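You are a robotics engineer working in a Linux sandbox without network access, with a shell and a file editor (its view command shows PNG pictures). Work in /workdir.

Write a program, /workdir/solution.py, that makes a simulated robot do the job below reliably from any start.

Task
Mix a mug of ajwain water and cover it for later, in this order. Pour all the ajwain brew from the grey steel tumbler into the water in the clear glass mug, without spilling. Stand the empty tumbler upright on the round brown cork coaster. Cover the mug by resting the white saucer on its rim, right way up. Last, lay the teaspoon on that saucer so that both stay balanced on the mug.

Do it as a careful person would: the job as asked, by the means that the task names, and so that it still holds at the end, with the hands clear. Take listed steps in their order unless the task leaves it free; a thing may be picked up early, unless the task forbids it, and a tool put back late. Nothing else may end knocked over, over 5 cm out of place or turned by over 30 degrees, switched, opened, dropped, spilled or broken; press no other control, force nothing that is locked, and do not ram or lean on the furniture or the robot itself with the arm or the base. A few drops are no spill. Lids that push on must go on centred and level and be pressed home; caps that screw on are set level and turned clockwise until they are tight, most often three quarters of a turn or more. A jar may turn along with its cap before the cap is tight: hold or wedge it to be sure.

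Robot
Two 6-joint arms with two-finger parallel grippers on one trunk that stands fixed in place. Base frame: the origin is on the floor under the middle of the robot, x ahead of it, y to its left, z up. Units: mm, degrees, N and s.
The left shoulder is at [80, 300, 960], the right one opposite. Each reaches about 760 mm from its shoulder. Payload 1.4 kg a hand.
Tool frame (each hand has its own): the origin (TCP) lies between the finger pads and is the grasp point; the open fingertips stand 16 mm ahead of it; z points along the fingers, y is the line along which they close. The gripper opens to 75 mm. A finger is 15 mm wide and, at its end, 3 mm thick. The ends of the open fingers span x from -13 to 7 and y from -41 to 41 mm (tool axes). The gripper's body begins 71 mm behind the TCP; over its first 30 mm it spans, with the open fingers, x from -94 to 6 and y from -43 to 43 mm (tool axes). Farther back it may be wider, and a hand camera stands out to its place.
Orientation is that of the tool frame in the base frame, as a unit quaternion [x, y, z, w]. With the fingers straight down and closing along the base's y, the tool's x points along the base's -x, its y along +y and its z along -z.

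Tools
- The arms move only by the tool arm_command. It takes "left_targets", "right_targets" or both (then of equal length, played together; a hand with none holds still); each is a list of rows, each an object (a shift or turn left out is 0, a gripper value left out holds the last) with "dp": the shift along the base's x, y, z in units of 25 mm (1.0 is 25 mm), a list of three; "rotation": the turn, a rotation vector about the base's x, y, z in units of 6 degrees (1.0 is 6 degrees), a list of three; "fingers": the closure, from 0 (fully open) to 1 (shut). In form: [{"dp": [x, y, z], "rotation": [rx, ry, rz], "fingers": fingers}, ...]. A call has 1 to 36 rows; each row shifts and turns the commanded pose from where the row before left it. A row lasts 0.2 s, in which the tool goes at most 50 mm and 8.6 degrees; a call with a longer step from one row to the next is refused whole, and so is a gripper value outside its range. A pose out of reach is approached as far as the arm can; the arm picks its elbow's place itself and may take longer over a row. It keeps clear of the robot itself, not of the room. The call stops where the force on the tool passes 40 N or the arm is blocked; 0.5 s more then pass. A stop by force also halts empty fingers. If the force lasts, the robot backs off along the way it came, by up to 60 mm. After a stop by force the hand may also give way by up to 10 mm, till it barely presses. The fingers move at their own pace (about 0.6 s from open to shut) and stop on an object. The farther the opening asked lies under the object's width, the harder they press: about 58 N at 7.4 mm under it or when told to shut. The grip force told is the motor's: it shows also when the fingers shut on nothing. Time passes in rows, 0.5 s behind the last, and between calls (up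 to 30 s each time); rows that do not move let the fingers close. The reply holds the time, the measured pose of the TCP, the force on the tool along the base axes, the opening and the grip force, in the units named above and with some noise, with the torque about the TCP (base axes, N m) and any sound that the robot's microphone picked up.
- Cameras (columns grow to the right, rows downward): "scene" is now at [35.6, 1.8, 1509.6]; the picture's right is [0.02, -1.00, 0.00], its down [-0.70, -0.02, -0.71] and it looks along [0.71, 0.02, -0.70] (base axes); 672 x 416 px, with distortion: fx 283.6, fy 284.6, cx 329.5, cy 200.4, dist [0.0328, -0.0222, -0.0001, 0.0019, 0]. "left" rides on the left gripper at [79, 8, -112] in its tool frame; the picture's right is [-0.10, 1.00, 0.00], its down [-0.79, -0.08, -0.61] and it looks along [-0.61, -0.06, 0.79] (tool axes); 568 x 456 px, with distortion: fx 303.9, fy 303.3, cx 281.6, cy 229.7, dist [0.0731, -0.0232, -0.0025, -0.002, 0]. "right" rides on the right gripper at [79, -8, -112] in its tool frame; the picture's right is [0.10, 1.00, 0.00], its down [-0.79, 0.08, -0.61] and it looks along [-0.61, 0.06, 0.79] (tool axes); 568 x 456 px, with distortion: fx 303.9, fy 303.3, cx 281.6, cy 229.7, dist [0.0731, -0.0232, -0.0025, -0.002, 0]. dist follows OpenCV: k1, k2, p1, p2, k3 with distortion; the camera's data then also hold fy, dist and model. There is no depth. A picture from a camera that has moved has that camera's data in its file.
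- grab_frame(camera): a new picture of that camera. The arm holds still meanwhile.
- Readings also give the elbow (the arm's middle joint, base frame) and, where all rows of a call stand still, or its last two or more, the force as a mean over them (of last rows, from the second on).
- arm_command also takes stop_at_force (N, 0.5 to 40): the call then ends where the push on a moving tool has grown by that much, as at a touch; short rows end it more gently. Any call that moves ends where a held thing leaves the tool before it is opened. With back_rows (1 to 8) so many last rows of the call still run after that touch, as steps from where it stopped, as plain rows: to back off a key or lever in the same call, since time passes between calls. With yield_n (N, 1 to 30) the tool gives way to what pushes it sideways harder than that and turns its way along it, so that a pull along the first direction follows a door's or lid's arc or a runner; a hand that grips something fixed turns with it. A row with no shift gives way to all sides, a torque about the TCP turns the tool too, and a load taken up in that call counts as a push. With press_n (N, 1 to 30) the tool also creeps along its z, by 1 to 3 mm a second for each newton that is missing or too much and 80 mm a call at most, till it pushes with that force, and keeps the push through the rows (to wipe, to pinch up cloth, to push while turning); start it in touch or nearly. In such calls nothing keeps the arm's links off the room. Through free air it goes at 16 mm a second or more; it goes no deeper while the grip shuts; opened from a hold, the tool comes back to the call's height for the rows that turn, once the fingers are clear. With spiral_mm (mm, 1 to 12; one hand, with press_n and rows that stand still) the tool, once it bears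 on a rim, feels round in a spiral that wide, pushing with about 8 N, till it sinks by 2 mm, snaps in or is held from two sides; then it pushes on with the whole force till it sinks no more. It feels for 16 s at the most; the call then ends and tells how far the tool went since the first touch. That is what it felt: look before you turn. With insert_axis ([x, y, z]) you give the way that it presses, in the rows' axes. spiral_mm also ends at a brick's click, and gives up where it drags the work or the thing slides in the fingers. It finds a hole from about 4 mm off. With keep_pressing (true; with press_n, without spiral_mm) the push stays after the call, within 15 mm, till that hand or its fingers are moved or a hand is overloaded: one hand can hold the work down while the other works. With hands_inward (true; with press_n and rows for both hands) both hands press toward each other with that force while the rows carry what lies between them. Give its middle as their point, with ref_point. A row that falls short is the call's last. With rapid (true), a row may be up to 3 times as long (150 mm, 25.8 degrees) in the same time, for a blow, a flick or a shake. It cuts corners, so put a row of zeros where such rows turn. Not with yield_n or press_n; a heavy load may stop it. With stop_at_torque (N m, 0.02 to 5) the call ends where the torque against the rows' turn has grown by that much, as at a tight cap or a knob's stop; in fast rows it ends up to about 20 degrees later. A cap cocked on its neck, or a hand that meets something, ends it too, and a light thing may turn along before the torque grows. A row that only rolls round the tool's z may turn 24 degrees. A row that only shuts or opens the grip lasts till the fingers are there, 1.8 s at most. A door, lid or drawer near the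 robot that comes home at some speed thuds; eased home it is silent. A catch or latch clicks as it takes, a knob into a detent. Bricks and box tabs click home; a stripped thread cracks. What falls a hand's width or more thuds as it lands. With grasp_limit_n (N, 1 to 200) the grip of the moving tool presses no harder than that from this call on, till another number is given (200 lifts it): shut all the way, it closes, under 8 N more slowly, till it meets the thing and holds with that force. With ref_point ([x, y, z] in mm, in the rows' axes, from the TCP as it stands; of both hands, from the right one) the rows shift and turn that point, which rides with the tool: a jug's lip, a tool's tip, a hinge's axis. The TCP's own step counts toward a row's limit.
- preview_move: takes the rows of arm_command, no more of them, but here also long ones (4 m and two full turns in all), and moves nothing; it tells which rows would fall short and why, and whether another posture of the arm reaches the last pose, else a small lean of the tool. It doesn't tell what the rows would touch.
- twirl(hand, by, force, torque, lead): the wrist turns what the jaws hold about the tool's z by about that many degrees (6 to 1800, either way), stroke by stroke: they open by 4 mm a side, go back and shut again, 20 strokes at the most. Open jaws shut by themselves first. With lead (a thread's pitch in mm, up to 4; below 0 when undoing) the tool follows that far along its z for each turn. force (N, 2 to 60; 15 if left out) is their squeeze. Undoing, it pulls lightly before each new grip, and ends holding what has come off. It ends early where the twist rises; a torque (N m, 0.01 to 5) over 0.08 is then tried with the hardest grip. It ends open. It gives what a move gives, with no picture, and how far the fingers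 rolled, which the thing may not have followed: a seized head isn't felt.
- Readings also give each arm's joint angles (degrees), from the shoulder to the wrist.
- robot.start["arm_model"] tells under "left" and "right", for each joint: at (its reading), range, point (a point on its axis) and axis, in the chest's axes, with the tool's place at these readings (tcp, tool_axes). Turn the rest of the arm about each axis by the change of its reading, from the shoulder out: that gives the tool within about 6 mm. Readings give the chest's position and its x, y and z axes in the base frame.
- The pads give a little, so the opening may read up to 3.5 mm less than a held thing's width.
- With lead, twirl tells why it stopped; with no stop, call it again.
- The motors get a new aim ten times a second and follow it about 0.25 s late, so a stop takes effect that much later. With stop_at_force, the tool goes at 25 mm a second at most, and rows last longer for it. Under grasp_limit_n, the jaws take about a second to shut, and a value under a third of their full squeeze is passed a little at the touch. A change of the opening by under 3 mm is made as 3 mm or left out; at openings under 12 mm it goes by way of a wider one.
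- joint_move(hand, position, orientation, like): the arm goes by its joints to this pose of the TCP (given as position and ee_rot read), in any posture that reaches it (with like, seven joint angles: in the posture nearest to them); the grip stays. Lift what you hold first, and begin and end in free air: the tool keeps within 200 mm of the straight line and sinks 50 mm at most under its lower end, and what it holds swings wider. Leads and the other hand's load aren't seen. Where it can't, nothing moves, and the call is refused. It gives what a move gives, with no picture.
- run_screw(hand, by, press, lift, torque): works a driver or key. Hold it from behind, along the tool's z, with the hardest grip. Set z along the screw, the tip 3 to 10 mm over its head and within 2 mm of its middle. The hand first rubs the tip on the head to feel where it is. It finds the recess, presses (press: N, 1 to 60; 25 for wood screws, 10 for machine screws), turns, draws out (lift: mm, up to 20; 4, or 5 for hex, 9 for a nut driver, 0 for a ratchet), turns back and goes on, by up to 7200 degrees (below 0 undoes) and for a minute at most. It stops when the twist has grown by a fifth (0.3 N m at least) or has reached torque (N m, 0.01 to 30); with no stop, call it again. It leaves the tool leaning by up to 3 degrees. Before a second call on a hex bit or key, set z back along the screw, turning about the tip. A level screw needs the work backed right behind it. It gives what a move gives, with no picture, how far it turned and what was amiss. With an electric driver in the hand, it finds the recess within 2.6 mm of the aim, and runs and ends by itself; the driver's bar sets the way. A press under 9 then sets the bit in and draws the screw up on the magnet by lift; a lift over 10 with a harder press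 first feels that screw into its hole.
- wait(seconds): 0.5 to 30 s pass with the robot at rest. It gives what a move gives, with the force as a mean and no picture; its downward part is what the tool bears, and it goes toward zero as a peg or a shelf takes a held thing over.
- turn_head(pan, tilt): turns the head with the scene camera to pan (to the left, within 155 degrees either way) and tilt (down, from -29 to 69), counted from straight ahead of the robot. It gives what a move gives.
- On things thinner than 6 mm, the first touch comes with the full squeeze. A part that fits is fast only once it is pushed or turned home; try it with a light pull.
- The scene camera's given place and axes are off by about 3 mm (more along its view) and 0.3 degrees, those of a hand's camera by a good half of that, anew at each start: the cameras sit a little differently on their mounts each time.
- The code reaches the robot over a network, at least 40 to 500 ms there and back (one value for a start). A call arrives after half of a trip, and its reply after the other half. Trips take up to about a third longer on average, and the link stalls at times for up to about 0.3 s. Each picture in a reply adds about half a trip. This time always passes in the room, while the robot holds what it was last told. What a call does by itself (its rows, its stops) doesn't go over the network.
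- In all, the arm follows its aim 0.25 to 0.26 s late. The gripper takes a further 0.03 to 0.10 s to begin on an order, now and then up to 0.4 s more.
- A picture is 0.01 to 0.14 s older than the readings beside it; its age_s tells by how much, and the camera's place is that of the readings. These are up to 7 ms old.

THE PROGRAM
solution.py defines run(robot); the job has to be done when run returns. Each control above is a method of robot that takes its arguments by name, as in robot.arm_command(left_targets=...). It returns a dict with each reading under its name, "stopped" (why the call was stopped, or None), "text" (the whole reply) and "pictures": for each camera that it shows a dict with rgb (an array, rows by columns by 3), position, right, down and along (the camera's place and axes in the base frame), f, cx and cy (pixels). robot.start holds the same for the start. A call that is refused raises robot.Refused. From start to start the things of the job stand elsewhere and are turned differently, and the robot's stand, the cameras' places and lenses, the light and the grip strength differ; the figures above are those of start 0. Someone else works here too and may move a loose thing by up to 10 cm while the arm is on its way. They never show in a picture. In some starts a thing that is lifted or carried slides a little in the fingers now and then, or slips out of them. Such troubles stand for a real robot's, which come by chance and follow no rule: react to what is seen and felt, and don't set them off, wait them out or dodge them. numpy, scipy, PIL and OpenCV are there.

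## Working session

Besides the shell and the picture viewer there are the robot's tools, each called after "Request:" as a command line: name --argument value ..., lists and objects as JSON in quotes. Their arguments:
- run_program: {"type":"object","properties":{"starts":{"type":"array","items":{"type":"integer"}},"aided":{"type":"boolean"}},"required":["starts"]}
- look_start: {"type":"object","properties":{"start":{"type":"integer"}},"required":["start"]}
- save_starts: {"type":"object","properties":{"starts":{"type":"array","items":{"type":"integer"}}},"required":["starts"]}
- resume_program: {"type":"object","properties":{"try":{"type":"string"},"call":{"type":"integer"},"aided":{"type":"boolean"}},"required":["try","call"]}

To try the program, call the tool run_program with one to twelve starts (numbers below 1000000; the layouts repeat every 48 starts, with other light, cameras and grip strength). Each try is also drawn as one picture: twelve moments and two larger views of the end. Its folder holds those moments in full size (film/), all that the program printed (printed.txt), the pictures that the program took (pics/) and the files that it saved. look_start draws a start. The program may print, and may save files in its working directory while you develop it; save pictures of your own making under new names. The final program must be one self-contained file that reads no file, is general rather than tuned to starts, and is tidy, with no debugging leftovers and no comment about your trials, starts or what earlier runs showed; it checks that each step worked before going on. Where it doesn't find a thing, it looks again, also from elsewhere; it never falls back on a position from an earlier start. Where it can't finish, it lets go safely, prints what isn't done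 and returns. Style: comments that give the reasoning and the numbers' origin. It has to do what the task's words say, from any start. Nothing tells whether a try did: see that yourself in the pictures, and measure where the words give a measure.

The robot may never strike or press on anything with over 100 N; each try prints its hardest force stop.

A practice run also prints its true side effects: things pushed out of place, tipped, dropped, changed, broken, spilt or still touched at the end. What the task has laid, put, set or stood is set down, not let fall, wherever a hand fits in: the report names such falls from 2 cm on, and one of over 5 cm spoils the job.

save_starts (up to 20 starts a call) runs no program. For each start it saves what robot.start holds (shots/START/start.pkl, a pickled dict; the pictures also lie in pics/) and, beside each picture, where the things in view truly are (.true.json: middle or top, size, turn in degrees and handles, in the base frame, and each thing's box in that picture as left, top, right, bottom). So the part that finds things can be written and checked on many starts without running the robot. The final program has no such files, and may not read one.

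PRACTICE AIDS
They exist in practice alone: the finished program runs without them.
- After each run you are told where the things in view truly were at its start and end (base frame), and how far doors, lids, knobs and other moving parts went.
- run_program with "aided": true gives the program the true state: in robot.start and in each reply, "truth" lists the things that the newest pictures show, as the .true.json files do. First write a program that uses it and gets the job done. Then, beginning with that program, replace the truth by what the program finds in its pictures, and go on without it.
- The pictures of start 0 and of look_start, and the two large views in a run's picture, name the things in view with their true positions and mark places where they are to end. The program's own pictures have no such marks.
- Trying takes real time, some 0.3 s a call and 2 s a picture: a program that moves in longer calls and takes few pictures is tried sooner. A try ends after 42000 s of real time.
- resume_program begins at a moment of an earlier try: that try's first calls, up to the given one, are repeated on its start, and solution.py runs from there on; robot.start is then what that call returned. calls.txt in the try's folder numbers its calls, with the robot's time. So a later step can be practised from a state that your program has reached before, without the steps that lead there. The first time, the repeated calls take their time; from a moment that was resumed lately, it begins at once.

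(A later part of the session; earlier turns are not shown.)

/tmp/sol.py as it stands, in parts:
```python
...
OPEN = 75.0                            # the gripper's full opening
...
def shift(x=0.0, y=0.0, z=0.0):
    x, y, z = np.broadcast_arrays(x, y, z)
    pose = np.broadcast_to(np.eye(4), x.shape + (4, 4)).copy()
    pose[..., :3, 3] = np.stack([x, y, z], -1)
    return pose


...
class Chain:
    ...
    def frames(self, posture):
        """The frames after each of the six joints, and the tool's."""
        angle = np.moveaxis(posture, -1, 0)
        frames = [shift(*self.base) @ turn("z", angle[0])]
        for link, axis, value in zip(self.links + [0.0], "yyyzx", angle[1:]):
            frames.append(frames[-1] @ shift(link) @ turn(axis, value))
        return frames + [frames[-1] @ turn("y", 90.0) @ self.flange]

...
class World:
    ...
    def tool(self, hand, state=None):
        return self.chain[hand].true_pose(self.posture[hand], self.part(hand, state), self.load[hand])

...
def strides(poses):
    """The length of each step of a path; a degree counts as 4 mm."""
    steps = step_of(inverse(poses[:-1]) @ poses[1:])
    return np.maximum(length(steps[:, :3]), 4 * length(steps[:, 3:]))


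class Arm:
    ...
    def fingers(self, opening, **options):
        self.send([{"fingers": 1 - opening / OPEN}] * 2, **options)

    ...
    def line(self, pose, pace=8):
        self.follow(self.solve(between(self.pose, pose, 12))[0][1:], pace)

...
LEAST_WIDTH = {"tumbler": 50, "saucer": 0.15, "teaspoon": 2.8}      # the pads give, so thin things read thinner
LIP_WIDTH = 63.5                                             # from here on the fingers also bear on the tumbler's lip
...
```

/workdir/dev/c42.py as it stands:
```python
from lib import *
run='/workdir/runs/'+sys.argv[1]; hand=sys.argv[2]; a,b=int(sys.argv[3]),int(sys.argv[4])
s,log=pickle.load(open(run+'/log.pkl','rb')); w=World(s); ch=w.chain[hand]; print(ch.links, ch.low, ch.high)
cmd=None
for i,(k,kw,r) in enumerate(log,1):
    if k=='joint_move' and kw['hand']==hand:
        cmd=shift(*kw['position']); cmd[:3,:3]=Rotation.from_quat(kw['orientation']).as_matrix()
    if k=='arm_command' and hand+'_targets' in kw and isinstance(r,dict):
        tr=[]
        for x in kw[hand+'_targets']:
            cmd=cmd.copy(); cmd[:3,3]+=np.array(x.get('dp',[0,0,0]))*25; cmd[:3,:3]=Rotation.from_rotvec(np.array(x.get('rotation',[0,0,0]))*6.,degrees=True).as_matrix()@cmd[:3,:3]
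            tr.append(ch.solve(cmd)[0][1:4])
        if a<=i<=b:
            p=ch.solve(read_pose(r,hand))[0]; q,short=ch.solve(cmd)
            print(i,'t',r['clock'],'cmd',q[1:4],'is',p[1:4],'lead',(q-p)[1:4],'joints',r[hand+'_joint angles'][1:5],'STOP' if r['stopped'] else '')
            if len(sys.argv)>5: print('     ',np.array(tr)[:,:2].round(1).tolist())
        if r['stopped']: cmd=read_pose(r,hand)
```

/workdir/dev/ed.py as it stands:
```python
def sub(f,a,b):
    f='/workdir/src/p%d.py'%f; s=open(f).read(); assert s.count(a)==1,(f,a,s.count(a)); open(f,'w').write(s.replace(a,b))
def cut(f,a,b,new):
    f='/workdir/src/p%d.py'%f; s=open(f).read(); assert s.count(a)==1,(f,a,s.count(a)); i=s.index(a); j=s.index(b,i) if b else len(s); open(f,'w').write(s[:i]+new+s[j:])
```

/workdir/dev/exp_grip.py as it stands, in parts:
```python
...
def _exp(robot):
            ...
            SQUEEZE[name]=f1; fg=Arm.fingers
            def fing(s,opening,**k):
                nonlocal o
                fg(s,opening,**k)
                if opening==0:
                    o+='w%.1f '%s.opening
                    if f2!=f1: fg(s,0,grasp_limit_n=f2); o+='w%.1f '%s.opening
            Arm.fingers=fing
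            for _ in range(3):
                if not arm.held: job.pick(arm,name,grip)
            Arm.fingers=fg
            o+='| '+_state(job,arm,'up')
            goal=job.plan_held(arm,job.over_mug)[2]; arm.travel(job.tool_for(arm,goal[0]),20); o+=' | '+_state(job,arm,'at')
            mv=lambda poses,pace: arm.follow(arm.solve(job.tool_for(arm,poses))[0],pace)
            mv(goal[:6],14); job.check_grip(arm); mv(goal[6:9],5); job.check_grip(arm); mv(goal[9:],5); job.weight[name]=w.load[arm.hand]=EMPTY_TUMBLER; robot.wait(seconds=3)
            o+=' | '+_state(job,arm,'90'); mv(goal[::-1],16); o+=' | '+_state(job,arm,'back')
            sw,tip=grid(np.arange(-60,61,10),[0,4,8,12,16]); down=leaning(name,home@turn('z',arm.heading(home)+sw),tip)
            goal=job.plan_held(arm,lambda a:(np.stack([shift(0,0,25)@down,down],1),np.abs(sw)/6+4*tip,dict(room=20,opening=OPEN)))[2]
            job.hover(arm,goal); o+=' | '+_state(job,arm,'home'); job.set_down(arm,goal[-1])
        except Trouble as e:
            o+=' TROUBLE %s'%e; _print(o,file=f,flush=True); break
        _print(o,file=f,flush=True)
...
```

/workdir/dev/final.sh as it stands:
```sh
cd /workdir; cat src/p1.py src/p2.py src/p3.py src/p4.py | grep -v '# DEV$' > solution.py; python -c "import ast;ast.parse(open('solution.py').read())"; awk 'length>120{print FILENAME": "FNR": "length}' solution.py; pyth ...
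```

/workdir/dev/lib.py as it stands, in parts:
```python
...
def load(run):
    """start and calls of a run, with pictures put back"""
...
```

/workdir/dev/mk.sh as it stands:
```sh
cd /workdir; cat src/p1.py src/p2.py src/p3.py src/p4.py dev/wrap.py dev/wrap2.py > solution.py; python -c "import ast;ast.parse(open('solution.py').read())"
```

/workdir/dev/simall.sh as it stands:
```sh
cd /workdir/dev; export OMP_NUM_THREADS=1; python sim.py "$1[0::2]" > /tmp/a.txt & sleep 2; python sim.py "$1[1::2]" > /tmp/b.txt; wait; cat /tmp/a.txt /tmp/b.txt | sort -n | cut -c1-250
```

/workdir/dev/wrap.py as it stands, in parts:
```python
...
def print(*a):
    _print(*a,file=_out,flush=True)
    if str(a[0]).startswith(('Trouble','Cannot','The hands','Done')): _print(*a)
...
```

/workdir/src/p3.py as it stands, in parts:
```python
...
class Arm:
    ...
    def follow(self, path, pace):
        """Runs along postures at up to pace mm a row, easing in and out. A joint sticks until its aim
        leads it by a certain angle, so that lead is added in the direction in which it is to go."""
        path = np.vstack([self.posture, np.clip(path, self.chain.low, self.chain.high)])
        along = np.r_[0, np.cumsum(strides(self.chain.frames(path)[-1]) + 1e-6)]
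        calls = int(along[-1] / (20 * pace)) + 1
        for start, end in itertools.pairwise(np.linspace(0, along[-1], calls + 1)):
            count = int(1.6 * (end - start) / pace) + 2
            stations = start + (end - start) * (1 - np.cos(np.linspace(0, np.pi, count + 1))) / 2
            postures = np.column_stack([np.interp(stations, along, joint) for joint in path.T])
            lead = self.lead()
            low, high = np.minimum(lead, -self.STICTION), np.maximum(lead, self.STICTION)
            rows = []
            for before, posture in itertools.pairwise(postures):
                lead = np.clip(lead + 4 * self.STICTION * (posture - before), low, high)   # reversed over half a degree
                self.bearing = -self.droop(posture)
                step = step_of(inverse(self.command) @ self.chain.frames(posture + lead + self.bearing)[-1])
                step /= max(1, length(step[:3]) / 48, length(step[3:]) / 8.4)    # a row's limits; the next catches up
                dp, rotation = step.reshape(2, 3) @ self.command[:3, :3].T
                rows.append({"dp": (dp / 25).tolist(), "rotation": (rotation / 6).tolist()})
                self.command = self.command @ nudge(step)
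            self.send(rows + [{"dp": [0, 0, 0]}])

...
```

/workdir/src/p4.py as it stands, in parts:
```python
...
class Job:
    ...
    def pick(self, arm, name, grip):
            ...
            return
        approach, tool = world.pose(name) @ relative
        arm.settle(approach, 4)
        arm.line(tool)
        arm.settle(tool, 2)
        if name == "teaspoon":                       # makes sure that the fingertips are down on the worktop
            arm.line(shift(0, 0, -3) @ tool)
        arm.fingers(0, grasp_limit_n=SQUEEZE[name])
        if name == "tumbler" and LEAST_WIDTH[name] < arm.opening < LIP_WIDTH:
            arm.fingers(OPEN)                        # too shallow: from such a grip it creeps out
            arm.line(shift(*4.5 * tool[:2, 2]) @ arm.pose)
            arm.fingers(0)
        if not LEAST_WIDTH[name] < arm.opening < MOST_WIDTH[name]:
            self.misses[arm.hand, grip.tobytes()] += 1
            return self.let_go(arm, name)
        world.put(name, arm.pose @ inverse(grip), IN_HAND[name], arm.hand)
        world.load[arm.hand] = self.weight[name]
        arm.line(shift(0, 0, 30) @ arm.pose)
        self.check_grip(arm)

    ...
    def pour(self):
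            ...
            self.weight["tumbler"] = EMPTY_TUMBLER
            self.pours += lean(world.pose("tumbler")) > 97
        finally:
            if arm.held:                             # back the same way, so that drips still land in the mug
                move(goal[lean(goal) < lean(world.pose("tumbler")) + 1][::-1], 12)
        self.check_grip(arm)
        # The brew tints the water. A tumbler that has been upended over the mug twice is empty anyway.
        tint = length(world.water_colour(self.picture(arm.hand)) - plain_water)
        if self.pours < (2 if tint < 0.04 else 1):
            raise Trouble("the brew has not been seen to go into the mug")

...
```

```bash
cd /workdir/dev && python c42.py 039_start216 left 128 143 v; python c42.py 039_start216 left 182 193 v
```

```text
[np.float64(20.00099997500125), np.float64(263.9914013751206), np.float64(252.16867370869048), np.float64(73.97710554036398)] [-173.   -177.98   16.    -74.24  -88.   -118.  ] [148.    28.02 161.21 101.76  88.   118.  ]
128 t 413.4 cmd [-41.62  50.21   7.33] is [-42.21  51.44   8.47] lead [ 0.59 -1.23 -1.15] joints [47.7, 0.0, 65.3, -5.4] 
      [[-85.0, 106.7], [-83.7, 106.0], [-82.7, 104.8], [-81.3, 103.0], [-79.6, 100.8], [-77.6, 98.2], [-75.3, 95.1], [-72.8, 91.5], [-70.1, 87.6], [-67.2, 83.4], [-64.3, 78.8], [-61.2, 74.1], [-58.2, 69.2], [-55.2, 64.5], [-52.0, 61.5], [-49.1, 58.6], [-46.5, 55.9], [-44.5, 53.5], [-42.9, 51.7], [-41.9, 50.6], [-41.6, 50.2], [-41.6, 50.2]]
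132 t 417.7 cmd [-42.2   50.22   8.25] is [-42.23  51.46   8.45] lead [ 0.04 -1.24 -0.2 ] joints [47.7, 0.0, 65.3, -5.4] 
      [[-41.9, 50.2], [-42.2, 50.2], [-42.2, 50.2]]
133 t 421.4 cmd [-21.33  14.76  24.08] is [-20.27  14.76  25.17] lead [-1.05  0.01 -1.09] joints [69.7, 0.0, 28.6, 11.4] 
      [[-41.7, 49.8], [-41.0, 48.7], [-39.9, 46.9], [-38.3, 44.3], [-36.4, 41.1], [-34.2, 37.3], [-31.7, 32.9], [-29.0, 28.0], [-26.0, 22.6], [-23.7, 18.5], [-22.4, 16.5], [-21.6, 15.2], [-21.3, 14.8], [-21.3, 14.8]]
134 t 423.1 cmd [-22.73  16.48  22.63] is [-21.55  16.25  23.66] lead [-1.18  0.23 -1.03] joints [68.2, 0.0, 30.5, 9.6] 
      [[-21.7, 15.5], [-22.4, 16.2], [-22.7, 16.5], [-22.7, 16.5]]
135 t 424.8 cmd [-23.27  18.74  19.88] is [-23.36  19.69  20.69] lead [ 0.09 -0.95 -0.81] joints [66.6, 0.0, 33.6, 6.8] 
      [[-22.9, 17.2], [-23.1, 18.3], [-23.3, 18.7], [-23.3, 18.7]]
136 t 426.8 cmd [-21.81  17.24  21.18] is [-22.03  17.68  21.73] lead [ 0.23 -0.44 -0.55] joints [67.9, 0.0, 31.6, 7.9] 
      [[-22.9, 18.5], [-22.4, 18.0], [-22.0, 17.5], [-21.8, 17.2], [-21.8, 17.2]]
137 t 428.4 cmd [-21.4   17.51  22.18] is [-22.41  18.46  21.65] lead [ 1.01 -0.95  0.53] joints [67.8, 0.0, 31.8, 8.2] 
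      [[-21.4, 17.5], [-21.4, 17.5], [-21.4, 17.5]]
138 t 429.7 cmd [-21.4   17.51  22.18] is [-22.18  17.98  21.89] lead [ 0.78 -0.47  0.29] joints [68.0, 0.0, 31.4, 8.4] 
      [[-21.4, 17.5], [-21.4, 17.5]]
139 t 432.3 cmd [-35.5   41.51  11.14] is [-36.66  42.92   6.77] lead [ 1.15 -1.4   4.36] joints [53.3, 0.0, 56.7, -7.0] 
      [[-23.8, 20.4], [-26.1, 24.7], [-28.8, 29.8], [-31.5, 34.5], [-33.6, 38.3], [-35.0, 40.7], [-35.5, 41.5], [-35.5, 41.5]]
140 t 434.8 cmd [-43.85  51.22  14.85] is [-42.9   51.2   14.02] lead [-0.95  0.01  0.83] joints [47.0, 0.0, 65.1, 0.2] 
      [[-36.8, 43.3], [-38.7, 45.3], [-40.0, 46.9], [-41.5, 48.6], [-42.7, 50.0], [-43.6, 50.9], [-43.9, 51.2], [-43.9, 51.2]]
141 t 439.8 cmd [-68.8   65.53  54.42] is [-68.63  66.31  53.3 ] lead [-0.18 -0.78  1.12] joints [21.4, 0.0, 80.0, 39.6] 
      [[-44.0, 51.6], [-44.6, 52.4], [-45.5, 52.8], [-46.7, 53.5], [-48.2, 54.3], [-50.0, 55.3], [-52.0, 56.4], [-54.0, 57.5], [-56.2, 58.7], [-58.4, 59.8], [-60.5, 61.0], [-62.5, 62.1], [-64.3, 63.1], [-65.8, 63.9], [-67.1, 64.6], [-68.0, 65.1], [-68.6, 65.4], [-68.8, 65.5], [-68.8, 65.5]]
142 t 444.5 cmd [-95.19  80.03  96.97] is [-95.23  80.26  96.42] lead [ 0.04 -0.24  0.54] joints [-5.2, 0.0, 94.0, 82.7] 
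      [[-68.7, 64.4], [-69.3, 65.7], [-70.3, 66.5], [-71.5, 67.2], [-73.1, 68.0], [-75.0, 69.0], [-77.1, 70.2], [-79.3, 71.4], [-81.6, 72.6], [-83.9, 73.9], [-86.1, 75.1], [-88.3, 76.3], [-90.2, 77.3], [-91.9, 78.3], [-93.3, 79.0], [-94.3, 79.6], [-95.0, 79.9], [-95.2, 80.0], [-95.2, 80.0]]
[np.float64(20.00099997500125), np.float64(263.9914013751206), np.float64(252.16867370869048), np.float64(73.97710554036398)] [-173.   -177.98   16.    -74.24  -88.   -118.  ] [148.    28.02 161.21 101.76  88.   118.  ]
182 t 561.9 cmd [-44.58  53.58   8.01] is [-46.78  55.     5.28] lead [ 2.2  -1.42  2.73] joints [43.3, 0.0, 68.7, -8.4] 
      [[-30.3, 20.7], [-37.9, 37.5], [-42.9, 49.3], [-44.6, 53.6], [-44.6, 53.6]]
186 t 567.4 cmd [-41.3   51.73  12.37] is [-42.07  53.23  12.14] lead [ 0.77 -1.49  0.22] joints [48.0, 0.0, 66.9, -1.6] 
      [[-44.5, 53.5], [-44.2, 53.4], [-43.8, 53.2], [-43.3, 53.0], [-42.8, 52.7], [-42.2, 52.3], [-41.7, 52.0], [-41.4, 51.8], [-41.3, 51.7], [-41.3, 51.7]]
187 t 571.4 cmd [-23.67  17.85  24.46] is [-23.55  17.98  25.07] lead [-0.12 -0.13 -0.61] joints [66.4, 0.0, 31.9, 11.2] 
      [[-41.1, 51.4], [-40.7, 50.6], [-39.9, 49.1], [-38.9, 47.2], [-37.5, 44.7], [-36.0, 41.8], [-34.3, 38.5], [-32.4, 34.9], [-30.5, 31.2], [-28.5, 27.4], [-26.7, 23.8], [-25.1, 20.6], [-24.0, 18.6], [-23.7, 17.9], [-23.7, 17.9]]
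188 t 573.4 cmd [-25.84  22.71  19.94] is [-26.27  25.54  19.91] lead [ 0.43 -2.83  0.04] joints [63.8, 0.0, 39.0, 6.4] 
      [[-24.5, 19.2], [-25.3, 20.7], [-25.7, 22.2], [-25.8, 22.7], [-25.8, 22.7]]
189 t 574.9 cmd [-25.42  22.99  21.01] is [-26.52  25.77  20.15] lead [ 1.1  -2.78  0.85] joints [63.5, 0.0, 39.5, 6.5] 
      [[-25.4, 23.0], [-25.4, 23.0], [-25.4, 23.0]]
190 t 576.4 cmd [-25.42  22.99  21.01] is [-26.25  24.89  20.62] lead [ 0.83 -1.9   0.39] joints [63.7, 0.0, 38.7, 6.8] 
      [[-25.4, 23.0], [-25.4, 23.0]]
191 t 578.9 cmd [-37.95  44.82  11.84] is [-37.23  46.38  10.27] lead [-0.72 -1.56  1.57] joints [52.8, 0.0, 60.2, -3.6] 
      [[-27.6, 26.9], [-29.5, 30.2], [-31.9, 34.4], [-34.2, 38.5], [-36.2, 41.9], [-37.5, 44.1], [-38.0, 44.8], [-38.0, 44.8]]
192 t 582.1 cmd [-45.87  53.34  13.48] is [-44.86  53.12  12.64] lead [-1.01  0.21  0.84] joints [45.1, 0.0, 67.0, -1.2] 
      [[-38.2, 45.5], [-38.8, 47.6], [-39.7, 48.6], [-40.8, 49.6], [-42.0, 50.5], [-43.2, 51.5], [-44.3, 52.3], [-45.2, 52.8], [-45.7, 53.2], [-45.9, 53.3], [-45.9, 53.3]]
193 t 587.1 cmd [-70.17  66.8   53.57] is [-69.85  67.58  52.09] lead [-0.31 -0.78  1.49] joints [20.1, 0.0, 81.4, 38.3] 
      [[-46.1, 53.7], [-46.6, 54.3], [-47.5, 54.7], [-48.7, 55.4], [-50.1, 56.1], [-51.8, 57.1], [-53.7, 58.1], [-55.8, 59.1], [-57.9, 60.3], [-60.0, 61.4], [-62.0, 62.5], [-64.0, 63.5], [-65.7, 64.4], [-67.3, 65.3], [-68.5, 65.9], [-69.4, 66.4], [-70.0, 66.7], [-70.2, 66.8], [-70.2, 66.8]]
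```

```bash
cd /workdir/dev && python c43.py >/dev/null; cat > c45.py <<'EOF'
from lib import *
R=pickle.load(open('/tmp/c43.pkl','rb'))
for j in (0,1,2,3):
    A=[]
    for x in R:
        if x['stop'] or x['grip']>5 and x['w']>50 or x['grip']>5 and x['w']<2.6: continue
        tr=x['tr']
        if len(tr)<5: continue
        d=np.diff(tr[-5:,j]); tot=tr[-1,j]-tr[-5,j]
        if abs(tot)>.3 and (d*np.sign(tot)>=-0.02).all() and abs(x['p'][j]-x['prev'][j])>1.5:
            A.append((abs(tot),(tr[-1,j]-x['p'][j])*np.sign(tot),x['p'][2]))
    A=np.array(A); o=''
    for a,b in itertools.pairwise([.3,.6,1,1.5,2.5,4,6,9,40]):
        m=(A[:,0]>=a)&(A[:,0]<b)
        if m.sum()>3: o+=' | %.1f: %.2f±%.2f (%d)'%(a,np.median(A[m,1]),1.48*np.median(abs(A[m,1]-np.median(A[m,1]))),m.sum())
    print(j,o)
EOF
python c45.py
```

```text
0  | 0.3: 0.20±0.11 (235) | 0.6: 0.21±0.09 (167) | 1.0: 0.21±0.13 (405) | 1.5: 0.20±0.16 (1201) | 2.5: 0.21±0.18 (465) | 4.0: 0.22±0.27 (128) | 6.0: 0.25±0.21 (146)
1  | 0.3: 0.51±0.34 (718) | 0.6: 0.55±0.26 (686) | 1.0: 0.60±0.32 (503) | 1.5: 0.54±0.26 (727) | 2.5: 0.54±0.38 (387) | 4.0: 0.49±0.31 (138) | 6.0: 0.44±0.24 (104) | 9.0: 0.36±0.09 (5)
2  | 0.3: 0.35±0.35 (555) | 0.6: 0.34±0.38 (677) | 1.0: 0.40±0.35 (633) | 1.5: 0.43±0.39 (715) | 2.5: 0.45±0.45 (427) | 4.0: 0.30±0.58 (162) | 6.0: 0.44±0.61 (221) | 9.0: 0.44±0.46 (20)
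3  | 0.3: 0.29±0.29 (332) | 0.6: 0.33±0.35 (742) | 1.0: 0.40±0.35 (730) | 1.5: 0.47±0.35 (891) | 2.5: 0.45±0.34 (441) | 4.0: 0.47±0.26 (173) | 6.0: 0.46±0.32 (89) | 9.0: 0.27±0.23 (80)
```

```bash
cd /workdir/dev && cat > c46.py <<'EOF'
from lib import *
R=pickle.load(open('/tmp/c43.pkl','rb'))
print('leaving')
for x in R:
    tr=x['tr']
    if tr[0,2]<24 and tr[-1,2]>tr[0,2]+8 and len(tr)<16: print(x['run'],x['hand'][0],x['i'],len(tr)-1,'el %.0f>%.0f'%(tr[0,2],tr[-1,2]),'d',(tr[-1]-tr[0])[1:4].round(),'lead',(tr[-1]-x['p'])[1:4].round(1),'w',x['w'],'F',x['F'].round())
print('entering')
for x in R:
    tr=x['tr']
    if tr[-1,2]<22 and tr[-1,2]<tr[0,2]-8 and len(tr)<16: print(x['run'],x['hand'][0],x['i'],len(tr)-1,'el %.0f>%.0f'%(tr[0,2],tr[-1,2]),'d',(tr[-1]-tr[0])[1:4].round(),'lead',(tr[-1]-x['p'])[1:4].round(1),'w',x['w'])
EOF
python c46.py
```

```text
leaving
021_start34 l 165 11 el 21>52 d [-18.  32. -15.] lead [-0.9  0.3 -1. ] w 29.9 F [ 8. -2. -0.]
038_start205 r 99 9 el 20>41 d [-13.  21.  -9.] lead [-1.6  1.4 -1.5] w 75.0 F [8. 5. 1.]
038_start211 l 150 6 el 18>31 d [-11.  14. -11.] lead [-0.2  1.6 -0.8] w 5.6 F [13. -6.  4.]
039_start216 l 139 8 el 18>42 d [-14.  24. -11.] lead [ 1.2 -1.4  4.4] w 74.9 F [-8.  0. -1.]
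039_start216 l 182 5 el 14>54 d [-17.  39. -30.] lead [ 2.2 -1.4  2.7] w 65.8 F [-11.   3.   0.]
039_start216 l 191 8 el 23>45 d [-13.  22.  -9.] lead [-0.7 -1.6  1.6] w 74.9 F [-5.  0. -3.]
039_start216 l 270 8 el 20>44 d [-13.  24. -12.] lead [ 0.7 -1.3  3.4] w 30.2 F [-8.  1. -0.]
039_start217 r 104 8 el 22>41 d [-11.  19.  -8.] lead [-1.   0.5 -0.2] w 74.9 F [11.  3.  1.]
039_start217 r 185 8 el 17>43 d [-14.  26. -13.] lead [-0.6  0.6  0.1] w 30.4 F [13.  2.  1.]
039_start250 l 146 7 el 20>29 d [-3.  8. -6.] lead [-1.2  2.  -0.7] w 6.4 F [ 6. -5.  4.]
039_start259 l 133 7 el 15>25 d [-4. 10. -6.] lead [-0.2 -1.1  0.3] w 6.1 F [ 9. -5.  4.]
entering
021_start1 r 54 8 el 31>21 d [ 2. -9.  6.] lead [-0. -1. -1.] w 65.4
021_start2 l 167 12 el 34>20 d [  2. -13.  12.] lead [ 0.6 -0.1  0.3] w 29.8
021_start30 l 128 13 el 49>18 d [ 18. -31.  13.] lead [ 0.6 -0.9 -0.2] w 72.0
021_start30 r 99 6 el 34>20 d [ -3. -14.  15.] lead [-0.3 -0.9  0.7] w 75.0
021_start34 l 145 14 el 50>15 d [ 21. -35.  15.] lead [ 1.5 -2.8  0.7] w 65.5
021_start34 r 248 12 el 32>16 d [  3. -16.  14.] lead [ 1.9 -2.8  1.5] w 29.9
021_start40 l 112 14 el 49>15 d [ 21. -34.  14.] lead [ 1.3 -2.6  0.8] w 63.0
022_start37 l 110 13 el 51>21 d [ 18. -30.  12.] lead [ 0.   0.2 -1.1] w 68.4
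022_start45 l 79 13 el 52>18 d [ 19. -34.  13.] lead [ 0.4 -0.4 -0.6] w 67.2
022_start6 r 94 14 el 50>16 d [ 21. -34.  12.] lead [ 1.3 -1.9 -0.1] w 61.9
022_start7 r 154 12 el 31>19 d [  1. -12.  12.] lead [ 0.5 -0.   0.2] w 30.2
022_start9 r 173 12 el 32>21 d [  1. -12.  12.] lead [ 0.4 -1.   0.6] w 30.2
023_start122 l 159 12 el 25>15 d [ -1. -10.  11.] lead [ 0.6 -1.4  1.3] w 29.7
036_start11 l 205 12 el 32>15 d [  4. -17.  14.] lead [ 1.1 -1.4  1.2] w 29.6
036_start22 l 184 8 el 31>19 d [  2. -11.   9.] lead [ 1.  -1.5  0.7] w 5.2
037_start44 r 80 14 el 48>20 d [ 18. -28.  10.] lead [ 1.  -1.8  0.2] w 62.4
038_start201 r 169 11 el 26>15 d [ -0. -11.  11.] lead [-0.4 -1.1  1. ] w 30.2
038_start205 r 95 14 el 50>16 d [ 21. -34.  13.] lead [-0.5  0.9 -1.7] w 62.0
038_start206 l 103 13 el 53>20 d [ 20. -34.  14.] lead [ 0.5 -0.7 -0.6] w 69.6
038_start211 l 147 5 el 27>16 d [  7. -10.   4.] lead [ 2.4 -0.5  1. ] w 5.6
039_start216 l 133 14 el 50>15 d [ 21. -35.  16.] lead [-1.1  0.  -1.1] w 71.0
039_start216 l 173 14 el 45>20 d [ 20. -25.   7.] lead [ 0.8  0.8 -0.5] w 74.9
039_start216 l 269 14 el 42>20 d [ 12. -23.  11.] lead [ 0.6 -0.2  0.2] w 30.2
039_start217 r 95 13 el 50>17 d [ 20. -33.  13.] lead [ 1.4 -1.2  0.4] w 66.9
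039_start217 r 184 14 el 42>17 d [ 13. -24.  13.] lead [ 2.  -2.8  1.6] w 30.4
039_start218 l 134 12 el 24>16 d [-2. -8. 10.] lead [-0.3 -1.5  0.9] w 29.9
039_start250 l 149 12 el 29>15 d [  2. -13.  12.] lead [-0.7  1.2 -0.1] w 30.4
```

```bash
cd /workdir/dev && python - <<'EOF'
from ed import *
sub(3,'''        along = np.r_[0, np.cumsum(strides(self.chain.frames(path)[-1]) + 1e-6)]
''','''        swings = 3 * np.abs(np.diff(path, axis=0)).max(1)            # a nearly straight arm folds fast, and overshoots
        along = np.r_[0, np.cumsum(np.maximum(strides(self.chain.frames(path)[-1]), swings) + 1e-6)]
''')
sub(4,'''        if name == "tumbler" and LEAST_WIDTH[name] < arm.opening < LIP_WIDTH:
            arm.fingers(OPEN)                        # too shallow: from such a grip it creeps out
            arm.line(shift(*4.5 * tool[:2, 2]) @ arm.pose)
            arm.fingers(0)
''','''        for _ in range(3):
            if name == "tumbler" and LEAST_WIDTH[name] < arm.opening < LIP_WIDTH:
                arm.fingers(OPEN)                    # too shallow: from such a grip it creeps out
                arm.line(shift(*3 * tool[:2, 2]) @ arm.pose)
                arm.fingers(0)
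''')
sub(4,"tint < 0.04 else 1","tint < 0.025 else 1")
EOF
sh final.sh; timeout 500 sh simall.sh "[22,24,10,0]"; sh mk.sh
```

```text
1552 solution.py
0 19s 240 59 tum:R0 9 <spin 68 wet 29 el 27> 301 -4r [off 279 lean 0 sl 64 gap 86] 0 tum:L0 0 [off 0 lean 0 sl 62 gap 100] 4 sau:R0 1 14 tea:R15 11 [off 0 lean 4 sl 9 gap 100] Done.  x 499(+3) 577(-21) 405(+4)
10 18s 217 10 tum:L0 10 <spin 68 wet 29 el 31> 0 [off 0 lean 0 sl 67 gap 81] 3 sau:R1 1 37 tea:L6 22 [off 10 lean 0 sl 11 gap 83] Done.  x 394(-132) 542(-5) 419(+2)
22 32s 267 259 tum:R2 168 168 <spin 88 wet 15 el 21> 2 [off 0 lean 0 sl 23 gap 69] 98 tea:L0 0 [off 360 lean 0 sl 44 gap 62] 2 sau:R1 1 102 tea:R0 64 64 [off 10 lean 12 sl 7 gap 100] Done.  x 475(+4) 503(-52) 694(+4)
24 42s 300 7r tum:L0 inf 7r [off 450 lean 0 sl 50 gap 40] 306 tum:R2 167 167 <spin 88 wet 15 el 22> inf 6r [off 450 lean 0 sl 53 gap 43] 124 tum:L1 94 94 [off 12 lean 10 sl 6 gap 100] 2 sau:R1 1 116 tea:R0 64 64 [off 10 lean 12 sl 8 gap 100] Done.  x
```

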